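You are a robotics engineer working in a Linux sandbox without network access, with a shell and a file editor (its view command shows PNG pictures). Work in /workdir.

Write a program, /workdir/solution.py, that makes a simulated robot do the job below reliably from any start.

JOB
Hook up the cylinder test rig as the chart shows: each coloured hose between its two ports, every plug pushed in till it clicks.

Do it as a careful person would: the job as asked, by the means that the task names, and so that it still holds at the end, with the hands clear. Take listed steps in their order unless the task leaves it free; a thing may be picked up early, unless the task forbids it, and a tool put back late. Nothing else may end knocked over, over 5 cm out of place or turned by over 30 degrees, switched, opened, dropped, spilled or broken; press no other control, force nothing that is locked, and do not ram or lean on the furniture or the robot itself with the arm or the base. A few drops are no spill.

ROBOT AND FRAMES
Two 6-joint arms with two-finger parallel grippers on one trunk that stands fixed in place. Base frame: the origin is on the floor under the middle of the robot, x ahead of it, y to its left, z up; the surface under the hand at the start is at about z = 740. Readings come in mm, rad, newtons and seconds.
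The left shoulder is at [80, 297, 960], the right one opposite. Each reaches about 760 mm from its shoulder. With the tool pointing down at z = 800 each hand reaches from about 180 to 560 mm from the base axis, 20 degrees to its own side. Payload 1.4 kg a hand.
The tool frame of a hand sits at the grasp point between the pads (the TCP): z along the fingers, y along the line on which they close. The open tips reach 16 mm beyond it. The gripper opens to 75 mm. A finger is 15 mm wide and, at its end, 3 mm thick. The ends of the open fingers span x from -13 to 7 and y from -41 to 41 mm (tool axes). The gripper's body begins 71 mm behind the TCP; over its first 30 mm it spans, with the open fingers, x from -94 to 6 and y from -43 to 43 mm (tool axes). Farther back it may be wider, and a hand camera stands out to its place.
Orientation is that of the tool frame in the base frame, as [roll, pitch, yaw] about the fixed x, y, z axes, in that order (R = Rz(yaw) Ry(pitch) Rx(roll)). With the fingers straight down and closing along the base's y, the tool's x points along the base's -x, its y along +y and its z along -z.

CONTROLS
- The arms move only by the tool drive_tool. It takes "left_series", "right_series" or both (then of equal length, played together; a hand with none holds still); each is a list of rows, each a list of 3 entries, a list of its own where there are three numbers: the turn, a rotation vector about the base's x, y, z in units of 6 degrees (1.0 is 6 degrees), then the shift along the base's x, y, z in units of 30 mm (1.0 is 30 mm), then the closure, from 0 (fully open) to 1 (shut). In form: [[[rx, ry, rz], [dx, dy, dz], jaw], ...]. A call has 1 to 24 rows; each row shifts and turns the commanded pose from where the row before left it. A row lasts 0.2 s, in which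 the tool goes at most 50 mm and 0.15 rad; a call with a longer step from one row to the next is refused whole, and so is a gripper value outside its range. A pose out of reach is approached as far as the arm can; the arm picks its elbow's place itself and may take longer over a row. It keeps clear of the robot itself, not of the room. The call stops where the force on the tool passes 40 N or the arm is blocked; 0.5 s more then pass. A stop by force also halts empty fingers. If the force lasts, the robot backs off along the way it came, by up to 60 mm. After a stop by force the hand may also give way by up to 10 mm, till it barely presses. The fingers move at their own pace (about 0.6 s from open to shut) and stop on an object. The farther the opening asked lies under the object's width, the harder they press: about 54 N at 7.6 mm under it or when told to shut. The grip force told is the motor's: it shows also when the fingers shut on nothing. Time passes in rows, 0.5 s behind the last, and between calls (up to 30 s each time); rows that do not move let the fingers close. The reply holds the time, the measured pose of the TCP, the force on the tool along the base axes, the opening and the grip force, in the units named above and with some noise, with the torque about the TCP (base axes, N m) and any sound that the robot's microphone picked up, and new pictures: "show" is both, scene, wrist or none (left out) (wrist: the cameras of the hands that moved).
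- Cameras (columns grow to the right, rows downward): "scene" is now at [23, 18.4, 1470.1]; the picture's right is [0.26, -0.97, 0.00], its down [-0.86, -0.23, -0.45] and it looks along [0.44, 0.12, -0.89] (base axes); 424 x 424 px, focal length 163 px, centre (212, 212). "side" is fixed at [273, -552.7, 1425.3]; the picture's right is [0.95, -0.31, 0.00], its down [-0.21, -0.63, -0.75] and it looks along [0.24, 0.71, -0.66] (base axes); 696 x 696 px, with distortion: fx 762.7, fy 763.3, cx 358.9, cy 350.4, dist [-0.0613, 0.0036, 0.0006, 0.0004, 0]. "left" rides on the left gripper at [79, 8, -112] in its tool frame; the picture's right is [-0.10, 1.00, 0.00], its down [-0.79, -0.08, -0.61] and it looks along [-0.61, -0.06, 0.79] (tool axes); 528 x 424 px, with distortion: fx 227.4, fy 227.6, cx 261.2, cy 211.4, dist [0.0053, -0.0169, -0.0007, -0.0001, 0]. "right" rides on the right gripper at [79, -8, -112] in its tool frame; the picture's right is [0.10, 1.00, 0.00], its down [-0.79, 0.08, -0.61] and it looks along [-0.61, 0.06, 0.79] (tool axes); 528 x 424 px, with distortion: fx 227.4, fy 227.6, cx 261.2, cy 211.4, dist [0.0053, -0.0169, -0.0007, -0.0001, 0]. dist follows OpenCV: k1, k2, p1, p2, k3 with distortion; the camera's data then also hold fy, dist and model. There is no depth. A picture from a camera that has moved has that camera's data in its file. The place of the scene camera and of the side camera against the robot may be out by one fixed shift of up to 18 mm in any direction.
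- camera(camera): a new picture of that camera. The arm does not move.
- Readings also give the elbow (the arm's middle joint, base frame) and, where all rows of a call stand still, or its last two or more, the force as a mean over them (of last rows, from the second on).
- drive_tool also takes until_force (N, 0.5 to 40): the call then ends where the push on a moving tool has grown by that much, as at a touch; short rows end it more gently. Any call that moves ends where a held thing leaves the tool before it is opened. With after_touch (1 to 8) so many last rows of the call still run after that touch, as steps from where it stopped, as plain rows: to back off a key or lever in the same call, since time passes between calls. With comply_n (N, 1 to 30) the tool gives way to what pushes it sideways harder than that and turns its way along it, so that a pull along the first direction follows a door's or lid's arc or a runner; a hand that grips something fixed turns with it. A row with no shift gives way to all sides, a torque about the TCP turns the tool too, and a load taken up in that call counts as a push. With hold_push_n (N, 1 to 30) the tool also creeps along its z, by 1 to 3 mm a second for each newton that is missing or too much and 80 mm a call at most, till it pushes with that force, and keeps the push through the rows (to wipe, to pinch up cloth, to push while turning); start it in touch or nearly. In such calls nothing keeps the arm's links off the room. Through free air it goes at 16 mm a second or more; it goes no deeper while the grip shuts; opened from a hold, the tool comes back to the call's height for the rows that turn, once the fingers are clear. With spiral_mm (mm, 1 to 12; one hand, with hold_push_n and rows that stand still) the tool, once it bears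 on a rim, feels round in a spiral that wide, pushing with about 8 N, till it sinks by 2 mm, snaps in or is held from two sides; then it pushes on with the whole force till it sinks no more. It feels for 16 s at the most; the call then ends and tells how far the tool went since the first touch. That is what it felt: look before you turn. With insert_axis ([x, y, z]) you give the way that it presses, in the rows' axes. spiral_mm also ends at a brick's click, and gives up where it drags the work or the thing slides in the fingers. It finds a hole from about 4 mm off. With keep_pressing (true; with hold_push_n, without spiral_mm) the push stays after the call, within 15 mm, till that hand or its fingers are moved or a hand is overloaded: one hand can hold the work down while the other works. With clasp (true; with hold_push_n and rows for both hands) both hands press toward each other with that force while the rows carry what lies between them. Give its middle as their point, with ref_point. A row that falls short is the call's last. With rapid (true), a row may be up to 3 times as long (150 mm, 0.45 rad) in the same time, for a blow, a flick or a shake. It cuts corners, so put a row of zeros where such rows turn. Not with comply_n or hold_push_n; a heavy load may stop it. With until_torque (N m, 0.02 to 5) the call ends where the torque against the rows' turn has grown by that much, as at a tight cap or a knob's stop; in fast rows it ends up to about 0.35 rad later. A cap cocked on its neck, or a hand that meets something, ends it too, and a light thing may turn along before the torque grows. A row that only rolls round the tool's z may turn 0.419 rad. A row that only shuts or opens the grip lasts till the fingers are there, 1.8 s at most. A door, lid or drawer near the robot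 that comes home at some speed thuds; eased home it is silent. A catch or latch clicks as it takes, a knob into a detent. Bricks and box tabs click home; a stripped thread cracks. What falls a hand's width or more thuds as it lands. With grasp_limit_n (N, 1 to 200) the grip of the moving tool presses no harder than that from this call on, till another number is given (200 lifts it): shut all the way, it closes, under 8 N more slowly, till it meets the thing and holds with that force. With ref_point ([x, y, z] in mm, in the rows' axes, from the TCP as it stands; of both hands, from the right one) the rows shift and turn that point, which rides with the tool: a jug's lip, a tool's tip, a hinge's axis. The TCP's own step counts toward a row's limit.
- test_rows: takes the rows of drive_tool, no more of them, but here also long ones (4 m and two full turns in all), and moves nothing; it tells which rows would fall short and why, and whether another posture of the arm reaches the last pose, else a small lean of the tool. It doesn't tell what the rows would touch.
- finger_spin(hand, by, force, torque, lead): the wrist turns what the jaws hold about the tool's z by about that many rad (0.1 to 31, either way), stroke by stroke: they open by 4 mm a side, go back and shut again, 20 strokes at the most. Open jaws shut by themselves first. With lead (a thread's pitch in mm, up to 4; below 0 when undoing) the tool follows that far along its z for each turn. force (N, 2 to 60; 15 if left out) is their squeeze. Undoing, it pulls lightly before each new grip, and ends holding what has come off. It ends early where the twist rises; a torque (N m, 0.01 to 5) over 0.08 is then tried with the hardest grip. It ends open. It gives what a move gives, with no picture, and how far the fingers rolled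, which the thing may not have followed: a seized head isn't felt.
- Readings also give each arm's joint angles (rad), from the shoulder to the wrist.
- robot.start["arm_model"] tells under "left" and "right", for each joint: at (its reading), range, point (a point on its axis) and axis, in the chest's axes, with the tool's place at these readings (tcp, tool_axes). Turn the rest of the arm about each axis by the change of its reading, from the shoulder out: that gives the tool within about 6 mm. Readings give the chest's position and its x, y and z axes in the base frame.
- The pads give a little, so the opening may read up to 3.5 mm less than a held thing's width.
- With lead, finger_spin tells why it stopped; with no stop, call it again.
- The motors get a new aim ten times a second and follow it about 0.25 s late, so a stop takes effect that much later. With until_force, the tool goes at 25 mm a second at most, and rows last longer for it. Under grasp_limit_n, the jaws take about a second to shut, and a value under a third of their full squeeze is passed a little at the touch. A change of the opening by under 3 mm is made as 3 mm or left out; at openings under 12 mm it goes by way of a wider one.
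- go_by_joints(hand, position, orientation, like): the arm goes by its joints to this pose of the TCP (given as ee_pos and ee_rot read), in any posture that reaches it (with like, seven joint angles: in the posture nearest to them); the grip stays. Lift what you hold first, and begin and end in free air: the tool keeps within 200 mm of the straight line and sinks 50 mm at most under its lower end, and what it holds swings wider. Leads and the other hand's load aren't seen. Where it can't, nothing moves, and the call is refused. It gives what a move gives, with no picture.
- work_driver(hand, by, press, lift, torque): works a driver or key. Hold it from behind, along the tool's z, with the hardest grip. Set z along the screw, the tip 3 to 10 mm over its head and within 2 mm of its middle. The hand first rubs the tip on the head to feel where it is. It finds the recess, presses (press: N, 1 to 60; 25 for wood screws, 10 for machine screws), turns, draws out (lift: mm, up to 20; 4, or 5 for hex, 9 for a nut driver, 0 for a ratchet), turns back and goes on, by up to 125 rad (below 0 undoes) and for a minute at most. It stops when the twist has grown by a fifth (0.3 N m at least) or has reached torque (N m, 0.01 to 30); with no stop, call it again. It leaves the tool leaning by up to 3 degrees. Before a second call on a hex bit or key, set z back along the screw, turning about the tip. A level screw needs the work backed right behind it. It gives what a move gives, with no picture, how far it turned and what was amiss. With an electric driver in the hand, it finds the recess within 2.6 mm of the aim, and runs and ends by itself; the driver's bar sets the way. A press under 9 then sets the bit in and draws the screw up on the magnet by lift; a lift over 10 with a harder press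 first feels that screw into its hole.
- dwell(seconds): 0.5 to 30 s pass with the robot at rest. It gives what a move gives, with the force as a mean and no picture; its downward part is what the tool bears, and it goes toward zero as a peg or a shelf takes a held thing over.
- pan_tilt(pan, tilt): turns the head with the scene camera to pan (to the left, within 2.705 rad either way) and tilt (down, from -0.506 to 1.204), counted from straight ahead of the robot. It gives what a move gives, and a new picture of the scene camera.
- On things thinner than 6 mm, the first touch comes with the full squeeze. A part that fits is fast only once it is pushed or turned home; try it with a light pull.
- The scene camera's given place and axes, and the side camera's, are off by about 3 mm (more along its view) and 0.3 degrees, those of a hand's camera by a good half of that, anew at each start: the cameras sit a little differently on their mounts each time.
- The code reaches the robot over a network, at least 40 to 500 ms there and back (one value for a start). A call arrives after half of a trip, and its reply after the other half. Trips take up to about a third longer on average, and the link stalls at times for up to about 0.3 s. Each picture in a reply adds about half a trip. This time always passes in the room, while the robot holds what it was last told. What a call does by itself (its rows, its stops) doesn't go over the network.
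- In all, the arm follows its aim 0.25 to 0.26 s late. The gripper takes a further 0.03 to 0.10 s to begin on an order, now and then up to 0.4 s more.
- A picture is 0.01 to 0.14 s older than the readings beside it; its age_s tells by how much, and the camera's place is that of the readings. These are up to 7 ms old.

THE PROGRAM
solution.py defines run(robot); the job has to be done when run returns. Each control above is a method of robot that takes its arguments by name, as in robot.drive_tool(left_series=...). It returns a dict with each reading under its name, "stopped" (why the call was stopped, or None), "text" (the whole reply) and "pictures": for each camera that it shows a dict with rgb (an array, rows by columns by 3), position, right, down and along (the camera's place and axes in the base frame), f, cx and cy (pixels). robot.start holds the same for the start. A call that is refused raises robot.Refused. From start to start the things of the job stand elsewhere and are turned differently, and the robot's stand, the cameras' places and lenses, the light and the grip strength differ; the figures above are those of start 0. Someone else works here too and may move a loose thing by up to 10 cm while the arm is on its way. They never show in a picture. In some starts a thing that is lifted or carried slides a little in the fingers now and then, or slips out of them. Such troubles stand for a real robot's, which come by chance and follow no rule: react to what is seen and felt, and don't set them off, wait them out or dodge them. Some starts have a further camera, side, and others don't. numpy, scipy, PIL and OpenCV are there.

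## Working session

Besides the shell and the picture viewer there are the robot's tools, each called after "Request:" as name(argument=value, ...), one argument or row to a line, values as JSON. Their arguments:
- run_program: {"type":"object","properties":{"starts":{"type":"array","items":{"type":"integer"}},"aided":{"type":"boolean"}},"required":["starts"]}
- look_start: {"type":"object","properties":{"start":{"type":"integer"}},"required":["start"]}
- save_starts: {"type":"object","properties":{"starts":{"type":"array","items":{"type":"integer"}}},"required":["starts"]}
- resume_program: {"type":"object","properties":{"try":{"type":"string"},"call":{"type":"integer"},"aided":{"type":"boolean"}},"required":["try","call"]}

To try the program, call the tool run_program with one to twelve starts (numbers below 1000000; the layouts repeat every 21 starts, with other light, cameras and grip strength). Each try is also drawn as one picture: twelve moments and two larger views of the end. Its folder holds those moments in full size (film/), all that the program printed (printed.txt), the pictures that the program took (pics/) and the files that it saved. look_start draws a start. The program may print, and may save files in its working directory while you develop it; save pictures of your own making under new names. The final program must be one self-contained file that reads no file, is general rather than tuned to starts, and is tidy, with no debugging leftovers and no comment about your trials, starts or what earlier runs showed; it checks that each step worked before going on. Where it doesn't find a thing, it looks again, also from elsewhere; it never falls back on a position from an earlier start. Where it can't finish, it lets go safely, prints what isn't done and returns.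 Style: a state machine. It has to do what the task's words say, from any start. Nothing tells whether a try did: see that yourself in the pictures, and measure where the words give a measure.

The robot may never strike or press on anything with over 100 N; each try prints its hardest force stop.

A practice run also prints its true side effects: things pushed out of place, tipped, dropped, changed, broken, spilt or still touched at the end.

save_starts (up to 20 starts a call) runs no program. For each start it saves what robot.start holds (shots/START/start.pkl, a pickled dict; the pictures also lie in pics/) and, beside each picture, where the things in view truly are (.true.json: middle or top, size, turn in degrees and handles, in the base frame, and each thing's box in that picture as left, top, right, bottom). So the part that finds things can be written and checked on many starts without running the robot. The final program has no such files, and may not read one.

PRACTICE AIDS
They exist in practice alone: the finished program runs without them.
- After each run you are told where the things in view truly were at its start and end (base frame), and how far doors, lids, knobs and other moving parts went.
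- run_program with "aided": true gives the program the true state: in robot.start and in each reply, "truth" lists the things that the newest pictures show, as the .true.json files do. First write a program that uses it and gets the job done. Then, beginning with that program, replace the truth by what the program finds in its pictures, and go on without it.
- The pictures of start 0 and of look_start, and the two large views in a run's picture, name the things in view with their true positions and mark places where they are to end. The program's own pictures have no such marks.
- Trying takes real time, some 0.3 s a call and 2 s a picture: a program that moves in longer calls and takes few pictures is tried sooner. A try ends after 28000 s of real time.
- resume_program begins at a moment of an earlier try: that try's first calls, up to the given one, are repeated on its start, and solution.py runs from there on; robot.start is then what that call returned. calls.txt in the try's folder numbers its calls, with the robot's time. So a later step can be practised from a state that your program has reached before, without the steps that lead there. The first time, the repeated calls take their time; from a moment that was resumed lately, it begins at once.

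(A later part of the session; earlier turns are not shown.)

```bash
cd /workdir/src; cat p4_arm.py p5_plan.py
```

```text
# ---------------------------------------------------------------- the arms

# Outlines in the tool frame: one finger (y counted outward from its pad) and the gripper's body.
FINGER = np.array([(7, 0, 13), (7, 3, 13), (-5, 0, 16), (-5, 3, 16), (-15, 0, 9), (-28, 0, -14), (-50, 0, -45),
                   (6, 0, -66), (6, 24.5, -62), (6, 23, -51), (6, 15, -36), (6, 23, -71), (6, 5, -86)], float)
BODY = np.array([(6, side * y, z) for side in (-1, 1)
                 for y, z in ((43, -63), (43, -80), (37, -92), (20, -103), (20, -112))], float)
FULL_OPENING, NARROW = 75.0, 24.0
TABLE_Z = 740.0
PLATFORM = np.array([[-400, -600, 785], [175, 600, 862]])    # the robot's own, with the room that it keeps
TRAVEL_Z = 165.0


def hand_points(opening):
    """Points all over the fingers, the gripper's body and the camera, in the tool frame."""
    z = np.array([13, 10, 7, 3, -2, -8, -15, -23, -32, -42, -52, -62])
    front = np.interp(-z, [-16, -9, 14, 45, 62], [-5, -15, -30, -55, -90])
    outside = opening / 2 + np.interp(-z, [-13, 36, 62], [3, 15.5, 24.5])
    fingers = [np.c_[7 + (front - 7) * share, side * outside, z] for side in (-1, 1) for share in (0, 0.33, 0.66, 1)]
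    tips = [(x, side * (opening / 2 + y), depth) for side in (-1, 1) for y in (0, 3) for x, depth in ((-5, 16), (6, 13))]
    body = [(x, y, z) for x in (-72, -46, -20, 6) for y in (-36, 0, 36) for z in (-70, -86)]
    camera = [(79 + x, y, -112 + z) for x in (-12, 12) for y in (-20, 20) for z in (-12, 12)]
    return np.vstack(fingers + [tips, body, camera])


class Arm:
    """One arm, moved in the bench frame.

    Its readings are off by some degrees, so every picture that shows the rig also refines a calibration:
    six joint offsets, the rig's place and yaw in the base frame, and the camera's shift and turn on the hand.
    """
    SPREAD = np.r_[np.array([0.5, 0.8, 0.8, 3, 3, 4]) * DEG, 200, 200, 1, 3 * DEG, 2.5, 2, 2.5, [0.15 * DEG] * 3]
    SCATTER = np.diag(np.r_[[0.8] * 3, [0.2 * DEG] * 3] ** 2)
    STIFFNESS = np.array([280, 420, 420, 18, 14, 14]) * 1000.0    # of the joints, N mm per rad

    def __init__(self, robot, name):
        self.robot, self.name, self.side = robot, name, 1 if name == 'left' else -1
        self.chain = Chain(robot.start['arm_model'][name], np.array(robot.start['chest position']))
        self.forget()
        self.read(robot.start)
        self.start_over()
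        self.opening = NARROW
        picture = robot.start['pictures'][name]
        camera = Rotation.from_matrix(np.array([picture[k] for k in ('right', 'down', 'along')]).T).as_matrix()
        _, tcp, tool = self.reading
        self.lens, self.mount_axes = Lens(picture), tool.T @ camera
        self.mount = tool.T @ (np.array(picture['position']) - tcp)

    # -- where the hand is

    def forget(self):
        self.guess = np.r_[np.zeros(6), 490, 0, TABLE_Z, np.zeros(7)]
        self.fit, self.covariance, self.sightings = self.guess.copy(), np.diag(self.SPREAD ** 2), []

    def read(self, reply):
        name = self.name
        self.reading = (np.array(reply[name + '_joint angles'])[Chain.JOINTS], np.array(reply[name + '_ee_pos']),
                        Rotation.from_euler('xyz', reply[name + '_ee_rot']).as_matrix())
        self.force = np.array(reply.get(name + '_mean force', reply[name + '_wrist_force']))
        self.width, self.reply = reply[name + '_width'], reply

    def start_over(self):
        """Takes the measured pose as the commanded one, as the robot does after a stop."""
        self.aim, self.goal = self.chain.inverse(*self.reading[1:])[0], self.pose()

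    def tool(self, reading=None):
        """The TCP, the tool's axes and the Jacobian in the bench frame."""
        q, read_tcp, read_axes = reading or self.reading
        plain_tcp, plain_axes, _, _ = self.chain.forward(q)
        tcp, axes, jacobian, _ = self.chain.forward(q + self.fit[:6])
        back = turn(-self.fit[9] * UP)
        return (back @ (read_tcp + tcp - plain_tcp - self.fit[6:9]), back @ axes @ plain_axes.T @ read_axes,
                np.vstack([back @ jacobian[:3], back @ jacobian[3:]]))

    def pose(self):
        return pose_of(*self.tool()[:2])

    def camera(self, reading=None):
        """The camera's place and axes in the bench frame, and how they change with the calibration."""
        tcp, axes, jacobian = self.tool(reading)
        lever = axes @ (self.mount + self.fit[10:13])
        slope = np.zeros((6, 16))
        slope[:3, :6], slope[3:, :6] = jacobian[:3] - skew(lever) @ jacobian[3:], jacobian[3:]
        slope[:3, 6:9], slope[:3, 9], slope[5, 9] = -turn(-self.fit[9] * UP), np.cross(tcp + lever, UP), -1
        slope[:3, 10:13] = slope[3:, 13:16] = axes
        return tcp + lever, axes @ turn(self.fit[13:16]) @ self.mount_axes, slope

    def calibrate(self):
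        for _ in range(3):
            normal = np.diag(self.SPREAD ** -2)
            pull = normal @ (self.fit - self.guess)
            for reading, seen_place, seen_axes, weight in self.sightings:
                place, axes, slope = self.camera(reading)
                miss = np.r_[place - seen_place, turn_of(axes @ seen_axes.T)]
                if len(self.sightings) > 3:
                    weight = weight / (1 + miss @ weight @ miss / 25)
                normal, pull = normal + slope.T @ weight @ slope, pull + slope.T @ weight @ miss
            self.covariance = np.linalg.inv(normal)
            self.fit = self.fit - self.covariance @ pull

    def free_of_hand(self, shape):
        hidden = np.zeros(shape, np.uint8)
        finger = FINGER + [0, self.width / 2, 0]
        for part in (BODY, finger, finger * [1, -1, 1]):
            pixels = self.lens.pixels((part - self.mount - self.fit[10:13]) @ self.mount_axes)
            cv2.fillConvexPoly(hidden, cv2.convexHull(np.round(pixels).astype(np.int32)), 1)
        hidden = cv2.dilate(hidden, np.ones((7, 7), np.uint8))
        hidden[:2] = hidden[-2:] = hidden[:, :2] = hidden[:, -2:] = 1
        return (1 - hidden).astype(np.float32)

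    def look(self):
        """Takes a picture and, where it shows the rig, corrects the camera's place by it."""
        self.send(self.rest(2), show='wrist')
        rgb = self.reply['pictures'][self.name]['rgb']
        self.reply['shot'] = 1  # dev
        place, axes, slope = self.camera()
        view = View(rgb, self.lens, place, axes, self.free_of_hand(rgb.shape[:2]))
        if not self.sightings and not locate_rig(view):
            raise Failed('the rig is not in sight')
        certainty = np.linalg.inv(slope @ self.covariance @ slope.T + 4 * self.SCATTER)
        stages = ((5, 8), (3, 4), (2, 2), (2, 2)) if self.sightings else ((2, 2),)
        told, view.edges, view.ports = track_rig(view, certainty, stages)
        say('  view #%d' % sum('view' in r for r in LOG), self.name, 'ports', view.ports, 'edges %d' % view.edges, 'innov', view.place - place, turn_of(view.axes @ axes.T) / DEG)  # dev
        if view.ports >= 2 or view.edges > 60:
            weight = np.linalg.inv(np.linalg.inv(told / 4 + 1e-6 * np.eye(6)) + self.SCATTER)
            self.sightings.append((self.reading, view.place, view.axes, weight))
            self.calibrate()
        else:
            view.place, view.axes = place, axes
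        view.tool = view.axes @ self.mount_axes.T @ turn(-self.fit[13:16])
        view.tcp = view.place - view.tool @ (self.mount + self.fit[10:13])
        view.drift = view.tcp - self.tool()[0]
        self.reply['view'] = dict(h=self.name, place=view.place, axes=view.axes, tcp=view.tcp, tool=view.tool, fit=self.fit.copy(), told=told, ports=view.ports, edges=view.edges)  # dev
        return view

    # -- moving

    def joints(self, poses):
        """The joint readings at which the hand is at these poses, and by how much it would miss them."""
        swing = turn(self.fit[9] * UP)
        q, miss = self.chain.inverse(poses[..., :3] @ swing.T + self.fit[6:9], swing @ tool_axes(poses))
        return q - self.fit[:6], miss

    def reaches(self, poses, opening=NARROW, spare=4):
        """Whether the hand can take these poses without meeting a joint's end or the robot's platform."""
        q, miss = self.joints(poses)
        tcp, axes, _, points = self.chain.forward(q)
        hand = tcp[..., None, :] + hand_points(opening) @ axes.swapaxes(-1, -2)
        return ((miss < 1) & ((q > self.chain.limits[:, 0] + 0.05) & (q < self.chain.limits[:, 1] - 0.05)).all(-1)
                & (norm(points[..., 3, :] - points[..., 1, :]) < 0.985 * self.chain.length)
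                & ~((hand > PLATFORM[0]) & (hand < PLATFORM[1] + spare)).all(-1).any(-1))

    def rest(self, count):
        return [[[0, 0, 0], [0, 0, 0], 1 - self.opening / FULL_OPENING]] * count

    def rows(self, postures):
        """Rows that lead the command through these postures."""
        postures, rows = np.vstack([self.aim, postures]), []
        tcps, axes = self.chain.forward(postures)[:2]
        for shift, swing in zip(np.diff(tcps, axis=0), turn_of(axes[1:] @ axes[:-1].swapaxes(1, 2))):
            count = int(max(norm(shift) / 49, norm(swing) / 0.147)) + 1
            rows += [[list(swing / count / (6 * DEG)), list(shift / count / 30), 1 - self.opening / FULL_OPENING]] * count
        self.aim = postures[-1]
        return rows

    def send(self, rows, show='none'):
        for first in range(0, len(rows), 24):
            self.read(self.robot.drive_tool(**{self.name + '_series': rows[first:first + 24]}, show=show))
            LOG.append(self.reply); self.reply['cmd'] = (self.name, self.aim)  # dev
            if self.reply['stopped'] or 'out of reach' in self.reply['text']:
                say('  SHORT', self.reply['stopped'], [l for l in self.reply['text'].split('\n') if 'reach' in l])  # dev
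                self.start_over()
                raise Failed(f'the {self.name} arm was held up')

    def move(self, *poses, step=35):
        """Moves in straight lines through the poses, by at most step mm in a row."""
        path = []
        for target in poses:
            change = target - self.goal
            count = int(max(norm(change[:3]) / step, norm(change[3:]) * 300 / step)) + 1
            path += [self.goal + change * (k + 1) / count for k in range(count)]
            self.goal = np.array(target)
        self.send(self.rows(self.joints(np.array(path))[0]) + self.rest(1))
        say(self.name, 'move', deg(self.goal), 'err', deg(self.pose() - self.goal), 'F', self.force, 'w', self.width)  # dev

    def steer(self, target, point=(0, 0, 0)):
        """Trims a point of the tool onto a place by the three big joints alone, since those of the wrist stick."""
        tcp, axes, jacobian = self.tool()
        aim, lever = self.aim, axes @ point
        step = np.linalg.solve((jacobian[:3] - skew(lever) @ jacobian[3:])[:, :3], target - tcp - lever)
        self.send(self.rows(aim + np.r_[step, 0, 0, 0]) + self.rest(1))
        self.aim = aim
        say('   steer', self.tool()[0] + self.tool()[1] @ point - target, 'was', tcp + lever - target, 'F', self.force)  # dev

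    def settle(self, within):
        if norm(self.pose()[:3] - self.goal[:3]) > within:
            self.steer(self.goal[:3])

    def overhead(self, hand_pose):
        """Poses that lead from this one up to where the hand may travel freely."""
        clear = raised(hand_pose, np.clip(110 - hand_pose[2], 0, 60))
        top = np.r_[min(clear[0], -100), clear[1], max(clear[2], TRAVEL_Z), clear[3], np.clip(clear[4], 0.45, 0.55), 0]
        return [clear, top] if hand_pose[2] < TRAVEL_Z - 8 else []

    def travel(self, target):
        """Goes to a pose over the tops of all things."""
        self.start_over()
        self.move(*self.overhead(self.goal), *self.overhead(target)[::-1], target, step=45)

    def park(self):
        """Takes the hand out of the other one's way."""
        parked = pose(300 - self.fit[6], 520 * self.side - self.fit[7], 200, 10 * self.side, 25)
        if norm(self.goal[:3] - parked[:3]) > 40:
            self.travel(parked)

    def set_opening(self, opening):
        self.opening = opening
        self.send(self.rest(3))

    def press(self, hand_pose, point, force, rows=2):
        """Holds a pose while the hand presses with this force at a point; the soft joints are led by their give."""
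        tcp, _, jacobian = self.tool()
        give = jacobian.T @ np.r_[force, np.cross(point - tcp, force)] / self.STIFFNESS
        self.goal = hand_pose
        self.send(self.rows(np.linspace(self.aim, self.joints(hand_pose)[0] + give, rows + 1)[1:]) + self.rest(2))

    def touch_table(self, unloaded, firmness):
        """Goes down in small steps till the table pushes back."""
        for _ in range(11):
            if self.force[2] - unloaded > firmness:
                return
            self.move(raised(self.goal, -1.6))


# ---------------------------------------------------------------- choosing where and how to grip

SOLIDS = np.vstack([BLOCKS, ROUND_PARTS, np.stack([PORT_ROW - [0, 9, 9], PORT_ROW + [-PORT_X, 9, 9]], 1),
                    [[[-200, -600, 0], [0, -338, 40]]]])    # the last: the things of the next work place
HOVER = 32.0


@dataclass
class Grasp:
    """A way to take a hose or a plug, and where to carry it."""
    arm: Arm
    hose: Hose
    spot: np.ndarray    # what is taken: x, y, z, yaw, tilt
    is_plug: bool
    askew: float        # the hand's yaw less the spot's
    pitch: float
    roll: float
    opening: float
    cost: float
    route: list = ()    # the spots that it is carried through, each with its height over them

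    def pose_at(self, spot, askew, roll):
        """The hand's pose with a spot between the pads and the lower fingertip on the table."""
        yaw, sin, cos = spot[3] + askew, np.sin(self.pitch), np.cos(self.pitch)
        ahead = 16 * sin + (3.5 if self.is_plug else -1)
        depth = max(7 * sin + 13 * cos, 16 * cos - 5 * sin)
        middle = SLEEVE_RADIUS if self.is_plug else HOSE_RADIUS
        above = depth + ((self.opening / 2 + 3) * abs(np.sin(roll)) - middle) / np.cos(roll)
        yaw = wrap(yaw + 0.6 * self.arm.side) - 0.6 * self.arm.side
        return raised(np.r_[np.r_[spot[:2], middle] - ahead * heading(yaw), yaw, self.pitch, roll], above)

    def pose(self, height=0):
        return raised(self.pose_at(self.spot, self.askew, self.roll), height)

    def approach(self):
        return np.array([self.pose(height) for height in (0, 15, HOVER, 70)])

    def carry(self):
        """The hand's poses along the route."""
        return [raised(self.pose_at(spot, self.askew, self.roll * max(1 - step / 4, 0)), height)
                for step, (spot, height) in enumerate(self.route)]


class Obstacles:
    """The rig and the hoses other than the one at hand."""

    def __init__(self, hoses, at_hand):
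        others = [hose.balls() for hose in hoses if hose is not at_hand and hose.line is not None]
        self.balls = np.vstack(others + [[[1000, 0, 0, 0]]])
        self.tree = cKDTree(self.balls[:, :3])

    def room(self, poses, opening):
        """The least room that the hand has at these poses: from solid things, and from hoses."""
        local = hand_points(opening)
        points = (poses[:, None, :3] + local @ tool_axes(poses).swapaxes(-1, -2)).reshape(-1, 3)
        solid = norm(np.maximum(np.maximum(SOLIDS[:, 0] - points[:, None], points[:, None] - SOLIDS[:, 1]), 0)).min(1)
        distance, nearest = self.tree.query(points)
        return (solid - np.tile(0.05 * (16 - local[:, 2]), len(poses))).min(), (distance - self.balls[nearest, 3]).min()

    def best(self, grasps, limit):
        """The cheapest feasible grasp, counting in its want of room, or None if all cost more than the limit."""
        best, feasible = None, []
        for arm, opening in {(grasp.arm, grasp.opening) for grasp in grasps}:
            alike = [grasp for grasp in grasps if (grasp.arm, grasp.opening) == (arm, opening) and grasp.cost < limit]
            poses = np.array([[*grasp.approach(), *grasp.carry(), *arm.overhead(grasp.pose())] for grasp in alike])
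            if alike:
                reached = arm.reaches(poses.reshape(-1, 6), opening).reshape(len(alike), -1).all(1)
                feasible += [grasp for grasp, ok in zip(alike, reached) if ok]
        for grasp in sorted(feasible, key=lambda g: g.cost):
            if grasp.cost >= limit:
                break
            solid, hoses = self.room(np.array([*grasp.approach(), *grasp.carry()]), grasp.opening)
            grasp.cost += 3 * max(5 - solid, 0) + 4 * max(5 - hoses, 0) + 30 * (hoses < 0)
            if solid > 1.5 and grasp.cost < limit:
                best, limit = grasp, grasp.cost
        return best


def port_pose(arm, pitch, port):
    """The pose of a hand that has put a plug into this port, leaning as little as its reach allows, or None."""
    for roll in np.array([0, 6, 12, 18, 24]) * -arm.side:
        at = raised(np.r_[PORTS[port] - [SLEEVE_HALF + 16 * np.sin(pitch) + 3.5, 0, 0], 0, pitch, roll * DEG], 8)
        if arm.reaches(np.array([at + [12, -8 * arm.side, 0, 0, 0, 0], at - [40, 0, 0, 0, 0, 0], raised(at, 60)])).all():
            return at
    return None


def plug_grasps(arm, hose, plug):
    """Ways to take a hose's next plug from this place so that it can be put into its port."""
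    pitches = [pitch for pitch in (33, 39, 45) if port_pose(arm, pitch * DEG, hose.ports[hose.seated]) is not None]
    if plug[0] < EDGE_X - 50:
        return []
    return [Grasp(arm, hose, plug, True, askew * DEG, pitch * DEG, roll * DEG, opening,
                  0.5 * abs(roll) + 0.4 * (pitch - 33) + 0.8 * (28 - opening) + abs(askew))
            for pitch, roll, opening, askew
            in product(pitches, (0, -7, 7, -14, 14, -21, 21), (28, 24, 21), (0, -8, 8, -15, 15))
            if opening > 20 + 0.4 * abs(askew)]


def hose_grasps(arms, hose, cost, route, is_plug):
    """Ways to take a hose at the first spot of a route."""
    pitch, openings = (30, (28, 21)) if is_plug else (17, (22, 14))
    return [Grasp(arm, hose, route[0][0], is_plug, flip * DEG, pitch * DEG, roll * DEG, opening,
                  cost + 0.7 * abs(roll) + 0.5 * (openings[0] - opening) + 2 * (arm.side != hose.side), route)
            for arm, flip, roll, opening in product(arms, (0, 180), (0, -7, 7, -14, 14, -20, 20), openings)]


# ---------------------------------------------------------------- choosing where a hose is to lie

DRAG_HEIGHT, DRAG_STEPS = 32.0, 6
FROM_END = (0, 55, 75, 100, 130, 160, 200)    # where a hose may be taken: 0 is its plug
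WORK_Y = (-305.0, 340.0)
EDGE_X = -250.0    # nothing is laid nearer to the table's edge


def trailing(start, end, far):
    """The ways from the hand to the far end of a hose, while the hand takes it from start to end."""
    length, ways = np.abs(far - start), []
    for share in np.linspace(0, 1, DRAG_STEPS):
        hand = start + share * (end - start)
        ways.append(unit(far - hand))
        far = hand + length * ways[-1]
    return np.array(np.broadcast_arrays(*ways))


def route_along(spot, places, turns):
    """The spots through which a spot is carried, each with the height over them; at the last it is set down."""
    spots = [np.array([place.real, place.imag, spot[2], spot[3] + by, 0]) for place, by in zip(places, turns)]
    return [(spot, DRAG_HEIGHT) for spot in spots] + [(spots[-1], 2)]


def under_loops(hoses):
    """Places all over the part of the table that lies under these hoses once they are plugged."""
    places = [np.array([1000j])]
    for hose in hoses:
        middle = flat(hose.seat(0) + hose.seat(1)) / 2
        places += [middle + share * (flat(hose.loop())[::7] - middle) for share in (0.5, 1)]
    return np.concatenate(places)


def crowding(place, way, tracks):
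    zone = place[..., None] + way[..., None] * np.array([20, 0, -25])
    return sum(ramp(apart(zone, track), 42, 20) for track in tracks)


def awkwardness(arm, place, way, tracks, loops):
    """How hard it would be to take plugs at these places that point these ways: 0 if easy, from 1 on impossible."""
    hand, reached = place - 12 * way, 0
    for back, more in ((0, 0), (14, 8 * DEG)):
        yaw = wrap(np.angle(way) + 0.6 * arm.side) - 0.6 * arm.side
        poses = np.broadcast_arrays(hand.real - back, hand.imag, 15, yaw + more * np.sign(yaw), 33 * DEG, 0)
        reached = reached + arm.reaches(np.stack(poses, -1)) / 2
    zone = place[..., None] + way[..., None] * np.array([15, -20, -55])
    return (1 - reached + ramp(place.real, -60, -35) + ramp(place.real, EDGE_X - 10, EDGE_X - 50)
            + crowding(place, way, tracks) + ramp(apart(zone, loops), 55, 25))


class Outlook:
    """What stands in the way of plugging the hoses that are left, in their order, and which drag would help most."""
    WEIGHTS = (1.0, 0.35, 0.3, 0.25)

    def __init__(self, arms, hoses, left, at_hand):
        self.arms, self.left, self.at_hand = arms, left, at_hand    # at_hand: whether the next plug can be taken
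        self.plugged = [hose for hose in hoses if hose.seated == 2]
        self.tracks = {hose: hose.track() for hose in left}
        self.present = self.total(self.tracks, None)

    def trouble(self, hose, tracks, dragged):
        """For one hose, when those before it are plugged and those after it lie along these tracks."""
        rank, arm, track = self.left.index(hose), self.arms[hose.side], tracks[hose]
        later, loops = self.left[rank + 1:], under_loops(self.plugged + self.left[:rank])
        others, first, second = [tracks[other] for other in later], track[..., 1], track[..., -2]
        best, best_way = hose.landing(np.array(hose.slant))

        def with_second_at(place, way):
            return np.minimum(awkwardness(arm, place, way, others, loops),
                              0.5 + awkwardness(arm, best, best_way, others, loops))

        if hose.seated and hose is dragged:
            return awkwardness(arm, second, unit(track[..., -1] - second), others, loops) + np.abs(second - best) / 300
        if hose.seated:
            return 1 + with_second_at(second, unit(track[-1] - second))
        taking = awkwardness(arm, first, unit(track[..., 0] - first), others, loops)
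        if rank == 0 and hose is not dragged:
            taking = 0 if self.at_hand else 1 + taking
        seat = flat(hose.seat())
        place, way = hose.landing(np.minimum(hose.slant_of(trailing(first, seat, second)[-1]), hose.sliding_slant))
        swept = second[..., None] + np.linspace(0, 1, 9) * (place - second)[..., None]
        total = taking + with_second_at(place, way)
        for other in later:
            on_top = not hose.covers(other) if other is dragged else other.covers(hose)
            total = total + 0.8 * on_top * ramp(apart(track, tracks[other]), 28, 12)
            total = total + 0.7 * ramp(apart(swept, tracks[other]), 25, 12)
        return total + (np.abs(first - (seat - 50 + 65j * hose.side)) + np.abs(second - best)) / 900

    def total(self, tracks, dragged):
        return sum(weight * self.trouble(hose, tracks, dragged) for weight, hose in zip(self.WEIGHTS, self.left))

    def drags(self, hose):
        """Ways to drag a loose hose by a spot near one of its ends: each with its cost, its route, and if by a plug."""
        track, loops, drags = self.tracks[hose], under_loops(self.plugged), []
        edge = max(EDGE_X, PLATFORM[1, 0] + 45 - self.arms[hose.side].fit[6])
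        grid = (np.arange(-55, edge, -18)[:, None] + 1j * np.arange(*WORK_Y, 20)).ravel()
        grid = grid[apart(grid[:, None], loops) > 35]
        for end, from_end in product((0, -1), FROM_END):
            if from_end > 0.55 * hose.length:
                continue
            spot = spot_on(hose.line[::1 + 2 * end], (from_end + 18) // 3) if from_end else hose.plugs[end]
            grip, far = flat(spot), flat(hose.plugs[~end])
            targets = grid[(np.abs(grid - grip) > 28) & (np.abs(grid - grip) < 230)]
            turns = trailing(grip, targets, far) / unit(far - grip)
            tracks = targets[:, None] + turns[-1][:, None] * (track - grip)
            ends, ends_now = tracks[:, [1, -2]], track[[1, -2]]
            kept = ((ends.real > np.minimum(edge, ends_now.real - 5)) & (ends.real < np.maximum(-40, ends_now.real + 3))
                    & (ends.imag > np.minimum(WORK_Y[0], ends_now.imag - 5))
                    & (ends.imag < np.maximum(WORK_Y[1], ends_now.imag + 5))).all(1)
            if not kept.any():
                continue
            targets, turns = targets[kept], turns[:, kept]
            costs = 40 * (self.total({**self.tracks, hose: tracks[kept]}, hose) - self.present)
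            costs += np.abs(targets - grip) / 50 + 8 * (from_end / 130) ** 2
            costs += sum(14 * ramp(gaps(spot, other.line), 260, 120) for other in self.left if other.covers(hose))
            for _ in range(3):
                best = costs.argmin()
                route = route_along(spot, np.linspace(grip, targets[best], DRAG_STEPS), np.angle(turns[:, best]))
                drags.append((costs[best], hose, route, from_end == 0))
                costs[np.abs(targets - targets[best]) < 30] = np.inf
        return drags

    def swings(self, hose):
        """Ways to lay the free end of a half plugged hose at another slant, given like the drags."""
        slants = hose.slant + np.arange(0, -22, -3) * DEG
        places, ways = hose.landing(slants)
        tracks = places[:, None] + ways[:, None] * np.array([-150, -100, -50, 0, TIP])
        costs = 40 * (self.total({**self.tracks, hose: tracks}, hose) - self.present)
        costs += 30 * ramp(np.abs(places - flat(hose.plugs[1])), 20, 5)
        seat, present, swings = flat(hose.seat()), hose.slant_of(flat(hose.plugs[1][:3] - hose.seat())), []
        for best, from_end in product(np.argsort(costs)[:3], FROM_END):
            index = len(hose.line) - (from_end + 18) // 3
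            spot = spot_on(hose.line, index) if from_end else hose.plugs[1]
            lag = np.clip(slants[best] - present, 0, 0.5) * from_end / hose.length    # of the free end behind the hand
            arch = hose.arch(slants[best] + lag)
            end = spot_on(arch, len(arch) - 1 - from_end // 3)
            shares = np.linspace(0, 1, DRAG_STEPS)
            places = seat + (flat(spot) - seat) * ((flat(end) - seat) / (flat(spot) - seat)) ** shares
            route = route_along(spot, places, shares * wrap(end[3] - spot[3]))
            swings.append((costs[best] + 8 * (from_end / 130) ** 2, hose, route, from_end == 0))
        return swings
```

```bash
cd /workdir/src; cat p6_job.py p7_dev.py; cat ../w/sim.py
```

```text
# ---------------------------------------------------------------- handling hoses and plugs

# Where to try around a port's middle (Y, Z) when the plug does not go in.
SEARCH = [(0, 0), (0, -2), (0, 2), (2, 0), (-2, 0), (0, 0), (0, -4), (0, 4)]
FEELING = (5, 10, 14)                   # newtons that take a plug up to the latch
PUSHING = np.arange(15.5, 30, 1.5)      # and over it, while it is rocked a little: yaw, pitch, roll
ROCKING = np.array([(1, 0, 0), (0, -1, 0), (-1, 0, 0), (0, 1, 0)]) * 2.5 * DEG
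GIVE = 0.3                              # mm for each newton: how far the arm bends beyond what its readings show


def take(grasp, obstacles):
    """Looks once more at what is to be taken, and takes it."""
    arm, colour = grasp.arm, grasp.hose.colour
    say('TAKE', arm.name, colour, 'plug' if grasp.is_plug else 'hose', deg(grasp.pose()), grasp.opening, 'askew %.0f cost %.0f' % (grasp.askew / DEG, grasp.cost), np.array(obstacles.room(grasp.approach(), grasp.opening)))  # dev
    arm.opening = grasp.opening
    arm.travel(grasp.pose(HOVER))
    view = arm.look()
    found = find_plug(view, colour, grasp.spot, 21) if grasp.is_plug else find_hose(view, colour, grasp.spot)
    if found is None or norm(found[:2] - grasp.spot[:2]) > 19:
        raise Failed(f'the {colour} hose is not where it was')
    say('   found', deg(found - grasp.spot), 'drift', view.drift)  # dev

    # This view is too flat to tell well how far ahead the thing lies.
    shift, ahead = (found[:3] - view.drift - grasp.spot[:3]) * [1, 1, 0], heading(found[3])
    grasp.spot = np.r_[grasp.spot[:3] + shift - 0.65 * (shift @ ahead) * ahead, found[3], 0]
    if obstacles.room(grasp.approach(), grasp.opening)[0] <= 0 or not arm.reaches(grasp.approach(), grasp.opening, -2).all():
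        raise Failed(f'no room to take the {colour} hose')
    arm.move(grasp.pose(20))
    arm.settle(1.5)
    unloaded = np.clip(arm.force[2], -1, 2)
    arm.move(grasp.pose(6), step=15)
    arm.settle(1.5)
    arm.touch_table(unloaded, 4 if grasp.is_plug else 4.5 + 20 * abs(np.sin(grasp.roll)))
    if grasp.is_plug and arm.pose()[2] > grasp.pose()[2] + 5:
        raise Failed(f'something lies in the way of taking the {colour} plug')
    arm.set_opening(0)
    say('   grip', arm.width, 'dz %.1f' % (arm.pose()[2] - grasp.pose()[2]), 'F', arm.force)  # dev
    if not holds(grasp):
        raise Failed(f'missed the {colour} hose')


def holds(grasp):
    return 10.5 < grasp.arm.width < 16.5 if grasp.is_plug else 1.5 < grasp.arm.width < 8.5


def let_go(arm):
    arm.set_opening(NARROW)
    arm.move(*arm.overhead(arm.goal), step=25)


class HeldPlug:
    """A plug in the fingers."""

    def __init__(self, grasp):
        self.grasp, self.arm, self.colour = grasp, grasp.arm, grasp.hose.colour
        self.snapped, self.relief = False, np.zeros(3)
        self.rims = []    # the depths at which the tip stood on the port's rim
        taken = np.r_[self.arm.pose()[:2], grasp.pose()[2:]]    # the table sets the height better than the readings
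        self.middle = tool_axes(taken).T @ (np.r_[grasp.spot[:2], SLEEVE_RADIUS] - taken[:3]) * [1, 0, 1]
        self.axis = tool_axes(pose(0, 0, 0, 0, grasp.pitch / DEG)).T @ [1, 0, 0]
        self.tip = self.middle + TIP * self.axis
        say('   in hand', tool_axes(pose(0, 0, 0, 0, grasp.pitch / DEG)) @ self.middle)  # dev

    def tip_place(self):
        tcp, axes, _ = self.arm.tool()
        return tcp + axes @ self.tip

    def hand_for(self, tip, angles):
        return np.r_[tip - tool_axes(np.r_[tip, angles]) @ self.tip, angles]

    def sight(self):
        """Finds the tip by a picture that shows the sleeve and the rig together; gives the line of sight to it."""
        view = self.arm.look()
        axis, up = view.tool @ self.axis, view.tool @ np.cross(self.axis, [0, 1, 0])
        certainty = np.diag(np.array([6.0, 6.0, 6.0, 0.02, 0.02]) ** -2)
        certainty[:3, :3] += np.outer(up - 0.7 * axis, up - 0.7 * axis) / 0.1 ** 2    # the picture tells no distance
        guess = np.r_[view.tcp + view.tool @ self.middle, yaw_of(axis), np.arcsin(axis[2])]
        plug, quality = fit_plug(view, self.colour, guess, certainty, (8, 5, 3, 2, 2))
        say('   held', deg(plug), 'moved', deg(plug - guess), 'quality %.2f' % quality, 'drift', view.drift)  # dev
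        self.arm.reply['view']['held'] = (self.colour, plug)  # dev
        if quality < 0.25:
            raise Failed(f'the {self.colour} plug is not seen in the fingers')
        tcp, axes, _ = self.arm.tool()
        self.middle = view.tool.T @ (plug[:3] - view.tcp)
        tip = plug[:3] + TIP * plug_axes(plug)[:, 0]
        self.tip = axes.T @ (tip - tcp)
        return (tip - view.place) / (tip - view.place)[0]

    def depth(self):
        return self.tip_place()[0] - PORT_X + GIVE * self.arm.force[0]

    def press(self, aim, force, angles, rows=2):
        """Pushes along the port's axis, and gives way to what the port presses sideways."""
        arm = self.arm
        self.relief = (self.relief + 0.5 * arm.force * [0, 1, 1]) * (force > FEELING[0])
        hand = self.hand_for(np.r_[PORT_X + self.depth() + np.sign(force), aim[1:]], angles)
        try:
            arm.press(hand, self.tip_place(), self.relief + [force, 0, 0], rows)
        finally:
            self.snapped |= 'snap' in arm.reply['text']
            say('   press', force, 'depth %.1f' % self.depth(), 'tip', self.tip_place() - aim, deg(arm.pose())[3:], 'F', arm.force, 'rel', self.relief[1:], *[l for l in arm.reply['text'].split('\n') if 'heard' in l])  # dev

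    def enter(self, aim, angles):
        """Leads the tip into the hole along the line of sight, so that a misjudged distance does no harm."""
        arm = self.arm
        arm.move(self.hand_for(aim - [11, 0, -2], angles), step=10)
        sight = self.sight()
        for depth in (-7, -4.5, -2, 0, 2, 4):
            arm.steer(aim + depth * sight, self.tip)
            if depth > -4 and self.tip_place()[0] < aim[0] + depth - 1.3:
                break
        arm.start_over()
        say('   aim', 'tip', self.tip_place() - aim, sight)  # dev

    def push_home(self, aim, angles):
        """Pushes harder and harder till it snaps; tells whether the tip went into the hole at all."""
        self.snapped, entered = False, True
        with suppress(Failed):
            for force in FEELING:
                self.press(aim, force, self.arm.goal[3:] if force == FEELING[0] else angles)
            for step, force in enumerate(PUSHING):
                astray = norm((self.tip_place() - aim)[1:]) > 11
                if astray or step >= 2 and self.depth() < min(self.rims, default=-2) + 3.5:
                    entered = False
                    self.rims.append(self.depth())
                if self.snapped or not entered:
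                    break
                self.press(aim, force, angles + ROCKING[step % 4] * [-self.arm.side, 1, 1])
        self.press(aim, 0, angles, 5)
        return entered

    def is_fast(self):
        """Tries the plug with a light pull, since a snap may go unheard."""
        arm, home, depth = self.arm, self.arm.goal, self.depth()
        with suppress(Failed):
            arm.move(home - [10, 0, 0, 0, 0, 0], step=4)
        say('   pull', 'gave %.1f' % (depth - self.depth()), 'from %.1f' % depth, 'F', arm.force, 'w', arm.width, self.snapped)  # dev
        if depth - self.depth() > 4.5:
            return False
        arm.move(home, step=4)
        return True

    def take_again(self, aim, angles):
        """Grips at the port, in case the plug has stayed in it when it slipped."""
        self.arm.set_opening(NARROW)
        self.arm.move(self.hand_for(aim + [5, 0, 0], angles), step=8)
        self.arm.set_opening(0)

    def plug_into(self, port, angles):
        entries = 0
        for y, z in SEARCH:
            say('   try', port, y, z)  # dev
            aim = PORTS[port] + [0, y, z]
            self.enter(aim, angles)
            entries += self.push_home(aim, angles)
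            if not holds(self.grasp):
                self.take_again(aim, angles)
            if holds(self.grasp) and self.is_fast():
                return
            if entries == 3 or not holds(self.grasp):
                break
        raise Failed(f'the {self.colour} plug does not go into port {port}')


# ---------------------------------------------------------------- the job

PATIENCE = 12    # failures after which a hose is given up


class Job:
    """The state machine: each state does its step and gives the next state."""

    def __init__(self, robot):
        self.arms = {arm.side: arm for arm in (Arm(robot, 'left'), Arm(robot, 'right'))}
        self.hoses, self.hose, self.grasp = chart(), None, None
        self.mishaps = 0    # since the last step that worked
        self.moves = 0      # of hoses, since the last plug went in

    def calibrate(self):
        for side, arm in self.arms.items():
            self.arms[-side].park()
            for y, x, pitch in ((60, -150, 42), (0, -110, 45), (130, -130, 38), (-40, -90, 40)):
                arm.travel(pose(x, side * y, TRAVEL_Z, 0, pitch))
                try:
                    arm.look()
                    break
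                except Failed:
                    continue
            else:
                raise Failed('the rig is not found')
            arm.goal = arm.pose()
            for x, y, z, yaw, pitch, roll in ((-120, -30, 110, 25, 25, 0), (-110, 150, 80, 50, 30, 0),
                                              (-90, 60, 80, 0, 33, -15), (-130, 120, 80, -85, 25, 0)):
                there = pose(x, side * y, z, side * yaw, pitch, side * roll)
                if arm.reaches(there):
                    arm.move(there)
                    arm.look()
        return self.survey

    def survey(self):
        """Looks at the table from above with both hands; after a failure, from somewhat other places."""
        views = []
        for side, arm in sorted(self.arms.items(), key=lambda item: item[0] * item[1].goal[1]):
            x, y = np.random.uniform([-15, -20], [20, 50]) if self.mishaps else (0, 0)
            places = np.array([pose(x - 205, side * (y + out), z, 0, pitch)
                               for pitch in (5, 12) for z in (190, 170) for out in (150, 190)])
            arm.opening = NARROW
            arm.travel(places[arm.reaches(places).argmax()])
            views.append(arm.look())
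        for hose in self.hoses:
            if hose.seated < 2:
                hose.locate(views)
                say('  ', hose.colour, hose.seated, *([] if hose.line is None else (3 * len(hose.line), deg(hose.plugs[0])[[0, 1, 3]], deg(hose.plugs[1])[[0, 1, 3]])))  # dev
        LOG[-1]['survey'] = [(h.colour, h.seated, h.line, h.plugs) for h in self.hoses]  # dev
        return self.choose

    def choose(self):
        """Picks the hose to work on, and the next thing to do for it."""
        left = [hose for hose in self.hoses if hose.seated < 2 and hose.failures < PATIENCE]
        if not left:
            return self.finish
        hose = self.hose = left[0]
        if not hose.found():
            raise Failed(f'the {hose.colour} hose is not found')
        say('CHOOSE', hose.colour, hose.seated, 'slant %.0f dist %.0f' % (hose.slant_of(flat(hose.plugs[1][:3] - hose.seat())) / DEG, norm((hose.plugs[1][:3] - hose.seat())[:2])))  # dev
        left = [other for other in left if other.found()]
        plug = None
        if self.mishaps % 3 < 2:    # else it has failed twice where it lies
            plug = self.best(plug_grasps(self.arms[hose.side], hose, hose.plugs[hose.seated]))
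        loops = under_loops([other for other in self.hoses if other.seated == 2])
        trapped = hose.seated and apart(flat(hose.line[-45:]), loops) < 10
        if plug and (hose.seated and not trapped or self.moves >= 6):
            self.grasp = plug
        elif self.moves >= 10:
            self.grasp, self.moves = None, 6
        else:
            self.grasp = self.plan_drag(left, plug is not None and not trapped) or plug
        if not self.grasp:
            raise Failed(f'no way to take the {hose.colour} hose')
        say('   plan', 'plug' if self.grasp is plug else 'move', self.grasp.hose.colour, deg(self.grasp.spot)[[0, 1, 3]], [deg(s)[[0, 1, 3]] for s, _ in self.grasp.route[-1:]], 'cost %.0f' % self.grasp.cost)  # dev
        return self.plug if self.grasp is plug else self.drag

    def best(self, grasps, limit=45):
        """The best of these grasps of one hose; the more has failed, the more the choice is varied."""
        if not grasps:
            return None
        for grasp in grasps:
            grasp.cost += np.random.uniform(-4, 4) * self.mishaps
        return Obstacles(self.hoses, grasps[0].hose).best(grasps, limit + 6 * self.mishaps)

    def plan_drag(self, left, at_hand):
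        """The drag of a hose that helps most; one that helps little only if the next plug can't be taken."""
        outlook, best, limit = Outlook(self.arms, self.hoses, left, at_hand), None, -14 if at_hand else 40
        drags = [drag for hose in left for drag in (outlook.swings(hose) if hose.seated else outlook.drags(hose))]
        say('   outlook', at_hand, ['%s %.1f' % (h.colour[0], outlook.trouble(h, outlook.tracks, None)) for h in left])  # dev
        for cost, hose, route, is_plug in sorted(drags, key=lambda drag: drag[0]):
            if cost < limit:
                grasp = self.best(hose_grasps(self.arms.values(), hose, cost, route, is_plug), limit)
                if grasp and grasp.cost < limit:
                    best, limit = grasp, grasp.cost
        return best

    def take(self):
        self.arms[-self.grasp.arm.side].park()
        take(self.grasp, Obstacles(self.hoses, self.grasp.hose))

    def drag(self):
        """Drags a hose along the planned route."""
        grasp, arm = self.grasp, self.grasp.arm
        self.take()
        self.moves += 1
        above = max(arm.pose()[2] - grasp.pose()[2], 0)
        *way, end = grasp.carry()
        arm.move(raised(arm.goal, 12), *way, step=20)
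        if not holds(grasp):
            raise Failed(f'the {grasp.hose.colour} hose slipped')
        arm.move(raised(end, above), step=14)
        let_go(arm)
        self.mishaps = 0
        return self.survey

    def plug(self):
        """Takes the hose's next plug, brings it before its port over the other hoses, and pushes it home."""
        hose, grasp = self.hose, self.grasp
        arm, port = grasp.arm, hose.ports[hose.seated]
        self.take()
        held, angles = HeldPlug(grasp), port_pose(arm, grasp.pitch, port)[3:]
        rise = np.clip(norm(grasp.spot[:3] - PORTS[port]) / 2 - 40, 0, 36)
        before = held.hand_for(PORTS[port] - [13, 0, -3], angles)
        lifted, over = raised(arm.goal, 33 + rise), before + [-rise / 2, 0, rise + 4, 0, 0, 0]
        over[3] += 0.25 * (lifted[3] - over[3]) * (1 - hose.seated)    # turned late, it pushes the free end out less
        way = [raised(arm.goal, 3), lifted, (lifted + over) / 2 + [0, -25 * hose.side * hose.seated, 0, 0, 0, 0], over, before]
        arm.move(*way, step=12)
        if not holds(grasp):
            raise Failed(f'the {hose.colour} plug slipped')
        try:
            held.plug_into(port, angles)
        except Failed:
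            arm.move(*way[::-1], step=15)
            raise
        hose.seated += 1
        if hose.seated == 2:
            hose.line = hose.loop()
        let_go(arm)
        self.mishaps = self.moves = 0
        return self.survey

    def recover(self):
        """Lets go of whatever is held, and starts afresh with a look."""
        self.mishaps += 1
        if self.hose:
            self.hose.failures += 1
        for arm in self.arms.values():
            if arm.opening == 0:
                let_go(arm)
        return self.survey if self.hose and self.mishaps <= 4 * PATIENCE else self.finish

    def finish(self):
        for arm in self.arms.values():
            with suppress(Failed):
                arm.park()
        for hose in self.hoses:
            for port in hose.ports[hose.seated:]:
                print(f'Not done: the {hose.colour} hose is not plugged into port {port}.')
        return None


def run(robot):
    return dev_run(robot)  # dev
    job = Job(robot)
    state = job.calibrate
    while state:
        try:
            state = state()
        except Failed as failure:
            print(failure)
            state = job.recover



RESUME = None  # dev
SCRIPT = None  # dev
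UNTIL = lambda job, n: n > 1500  # dev
class Counted:  # dev
    def __init__(self, robot): self.r, self.start, self.Refused, self.n = robot, robot.start, robot.Refused, 0  # dev
    def __getattr__(self, k):  # dev
        def f(**a):  # dev
            self.n += 1  # dev
            r = getattr(self.r, k)(**a); r['n'] = self.n; return r  # dev
        return f  # dev
    def __reduce__(self): return (int, (0,))  # dev
def dumps(o):  # dev
    import io; f = io.BytesIO(); p = pickle.Pickler(f)  # dev
    p.persistent_id = lambda x: x.__name__ if isinstance(x, type) and x.__module__ == Job.__module__ else None  # dev
    p.dump(o); return f.getvalue()  # dev
def loads(b):  # dev
    import io  # dev
    class U(pickle.Unpickler):  # dev
        def persistent_load(self, n): return globals()[n]  # dev
    return U(io.BytesIO(b)).load()  # dev
Arm.__getstate__ = lambda self: {k: v for k, v in self.__dict__.items() if k != 'reply'}  # dev
def peek(arm):  # dev
    r = arm.robot.camera(camera='side' if 'side' in arm.robot.start['pictures'] else 'scene')  # dev
    return r.get('truth')  # dev
def dev_run(robot):  # dev
    import time, traceback  # dev
    robot = Counted(robot)  # dev
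    if RESUME:  # dev
        st = pickle.load(open('/workdir/runs/%s/states.pkl' % RESUME[0], 'rb')); robot.start = st['start']; robot.n = RESUME[1]  # dev
        name, job = loads(st[RESUME[1]]); state = getattr(job, name)  # dev
        for a in job.arms.values(): a.robot = robot  # dev
    else:  # dev
        job = Job(robot); state = job.calibrate  # dev
    states = {'start': robot.start}  # dev
    try:  # dev
        if SCRIPT: state = SCRIPT(job)  # dev
        while state:  # dev
            say('STATE', state.__name__, 'call', robot.n, 'cpu %.0f' % time.process_time(), 't %.0f' % (LOG[-1]['time_s'] if LOG else 0), time.strftime('%H:%M:%S'))  # dev
            states[robot.n] = dumps((state.__name__, job))  # dev
            if UNTIL(job, robot.n): break  # dev
            try: state = state()  # dev
            except Failed as failure: say('FAILED', failure); state = job.recover  # dev
        peek(job.arms[1])  # dev
    finally:  # dev
        for r in LOG: r.pop('pictures', None)  # dev
        pickle.dump([robot.start] + LOG, open('log.pkl', 'wb')); pickle.dump(states, open('states.pkl', 'wb'))  # dev

# kinematic dry run of the planner
from off import *
from lay import layout,BGR
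import time,sys,os
def setline(h,ends):
    ends=np.array(ends,float); ends[:,2]=3.5
    if -h.side*ends[0,1]>-h.side*ends[1,1]: ends=ends[::-1]
    u=(ends[1]-ends[0]); u/=norm(u); h.line=resample(np.array([ends[0]-20*u,ends[1]+20*u]),3.0); y=yaw_of(u)
    h.plugs=[np.r_[ends[0,:2],7.5,wrap(y+np.pi),0],np.r_[ends[1,:2],7.5,y,0]]; h.hidden=np.zeros((0,3))
def setarch(h,sl):
    p,w=h.landing(sl); h.plugs=[np.r_[h.seat(),0,0],np.r_[p.real,p.imag,7.5,np.angle(w),0]]; l=h.arch(sl); h.line=resample(np.vstack([l,l[-1]+17*heading(np.angle(w))]),3.0)
def cover(job,over):
    for h in job.hoses:
        if h.seated<2: h.hidden=np.vstack([np.zeros((0,3))]+[h.line[gaps(h.line,o.line)<3] for o in job.hoses if o is not h and (over.get((o,h)) or o.seated and not h.seated)])
def drawjob(job,o,txt):
    im=np.full((130,250,3),255,np.uint8); px=lambda p:np.stack([125-p[...,1]/3,10-p[...,0]/3],-1).astype(np.int32)
    cv2.polylines(im,[px(np.array([[-6,300],[-6,-282]]))],False,(0,0,0),2); cv2.polylines(im,[px(np.array([[207-o[0],400],[207-o[0],-400]]))],False,(255,0,255),1)
    for h in job.hoses: cv2.polylines(im,[px(h.line)],False,BGR[h.colour[0]],2)
    cv2.putText(im,txt,(3,126),0,.4,(0,0,0)); cv2.rectangle(im,(0,0),(249,129),(0,0,0),1); return im
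st=pickle.load(open('/workdir/runs/017_start7/log.pkl','rb'))[0]
lib.say=(lambda *a:print(*a)) if os.environ.get('V') else lambda *a:None
NOISE=float(os.environ.get('N',0))
def sim(i,ims=None):
    job=Job(Fake(st)); L=layout(i); s=''; t=time.time(); n=0
    H={h.colour[0]:h for h in job.hoses}
    if os.environ.get('O'): job.hoses=[H[c] for c in os.environ['O']]
    for a in job.arms.values(): a.fit[6:9]=*ORI[i],740
    for h in job.hoses: setline(h,L[h.colour[0]])
    over={(H[a],H[b]):'byrg'.index(a)>'byrg'.index(b) for a in H for b in H if a!=b}
    if ims is not None: ims.append(drawjob(job,ORI[i],'%d'%i))
    for step in range(40):
        cover(job,over)
        try: state=job.choose()
        except Failed as e:
            s+=' FAIL'; job.mishaps+=1; job.hose.failures+=1
            if job.mishaps>2: break
            continue
        if state==job.finish: break
        g=job.grasp; h=g.hose; cov=[o.colour[0] for o in job.hoses if h.seated==0 and o.seated==0 and o.covers(h)]; job.mishaps=0
        crossed={o:gaps(h.line,o.line).min()<4 for o in job.hoses if o is not h}
        if state==job.plug:
            h.seated+=1; txt=h.colour[0].upper()+str(h.seated); job.moves=0
            if h.seated==1:
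                sl=min(h.slant_of(trailing(flat(h.plugs[0]),flat(h.seat()),flat(h.plugs[1]))[-1]),h.sliding_slant)+np.random.randn()*NOISE*.3*DEG+float(os.environ.get('S',0))*DEG
                setarch(h,sl)
            else: h.line=h.loop()
        else:
            job.moves+=1; tgt=g.route[-1][0]; n+=1
            if h.seated:
                sl=min(np.arange(20,90)*DEG,key=lambda a:gaps(tgt,h.arch(a))); d=norm(g.spot[:2]-h.plugs[1][:2]); setarch(h,min(sl,h.slant-3*DEG)); txt=h.colour[0]+'S/%d'%d
            else:
                e=np.array([tgt[:3]+turn((tgt[3]-g.spot[3])*UP)@(p[:3]-g.spot[:3]) for p in h.plugs])+np.random.randn(2,3)*NOISE; e[:,2]=0; m=e.mean(0); e=m+(e-m)*(h.length+3)/norm(e[0]-e[1])
                d=[norm(p[:2]-g.spot[:2]) for p in h.plugs]; setline(h,e); txt='%s%d/%d'%(h.colour[0],1+np.argmin(d),min(d))
        for o in crossed:
            if not crossed[o]: over[h,o]=True; over[o,h]=False
        txt+=('_'+''.join(cov) if cov else '')+('r%d'%(g.roll/DEG) if g.roll else '')+(':%d'%g.cost if g.cost>9 else ''); s+=' '+txt
        if ims is not None: ims.append(drawjob(job,ORI[i],'%d %s'%(i,txt)))
    print(i,ORI[i],n,s,'%.0fs'%(time.time()-t),flush=True); return n
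if __name__=='__main__':
    ims=[]
    print(sum(sim(i,ims) for i in (map(int,sys.argv[1:]) if sys.argv[1:] else range(21))))
    if sys.argv[1:]: grid(ims,6)
```

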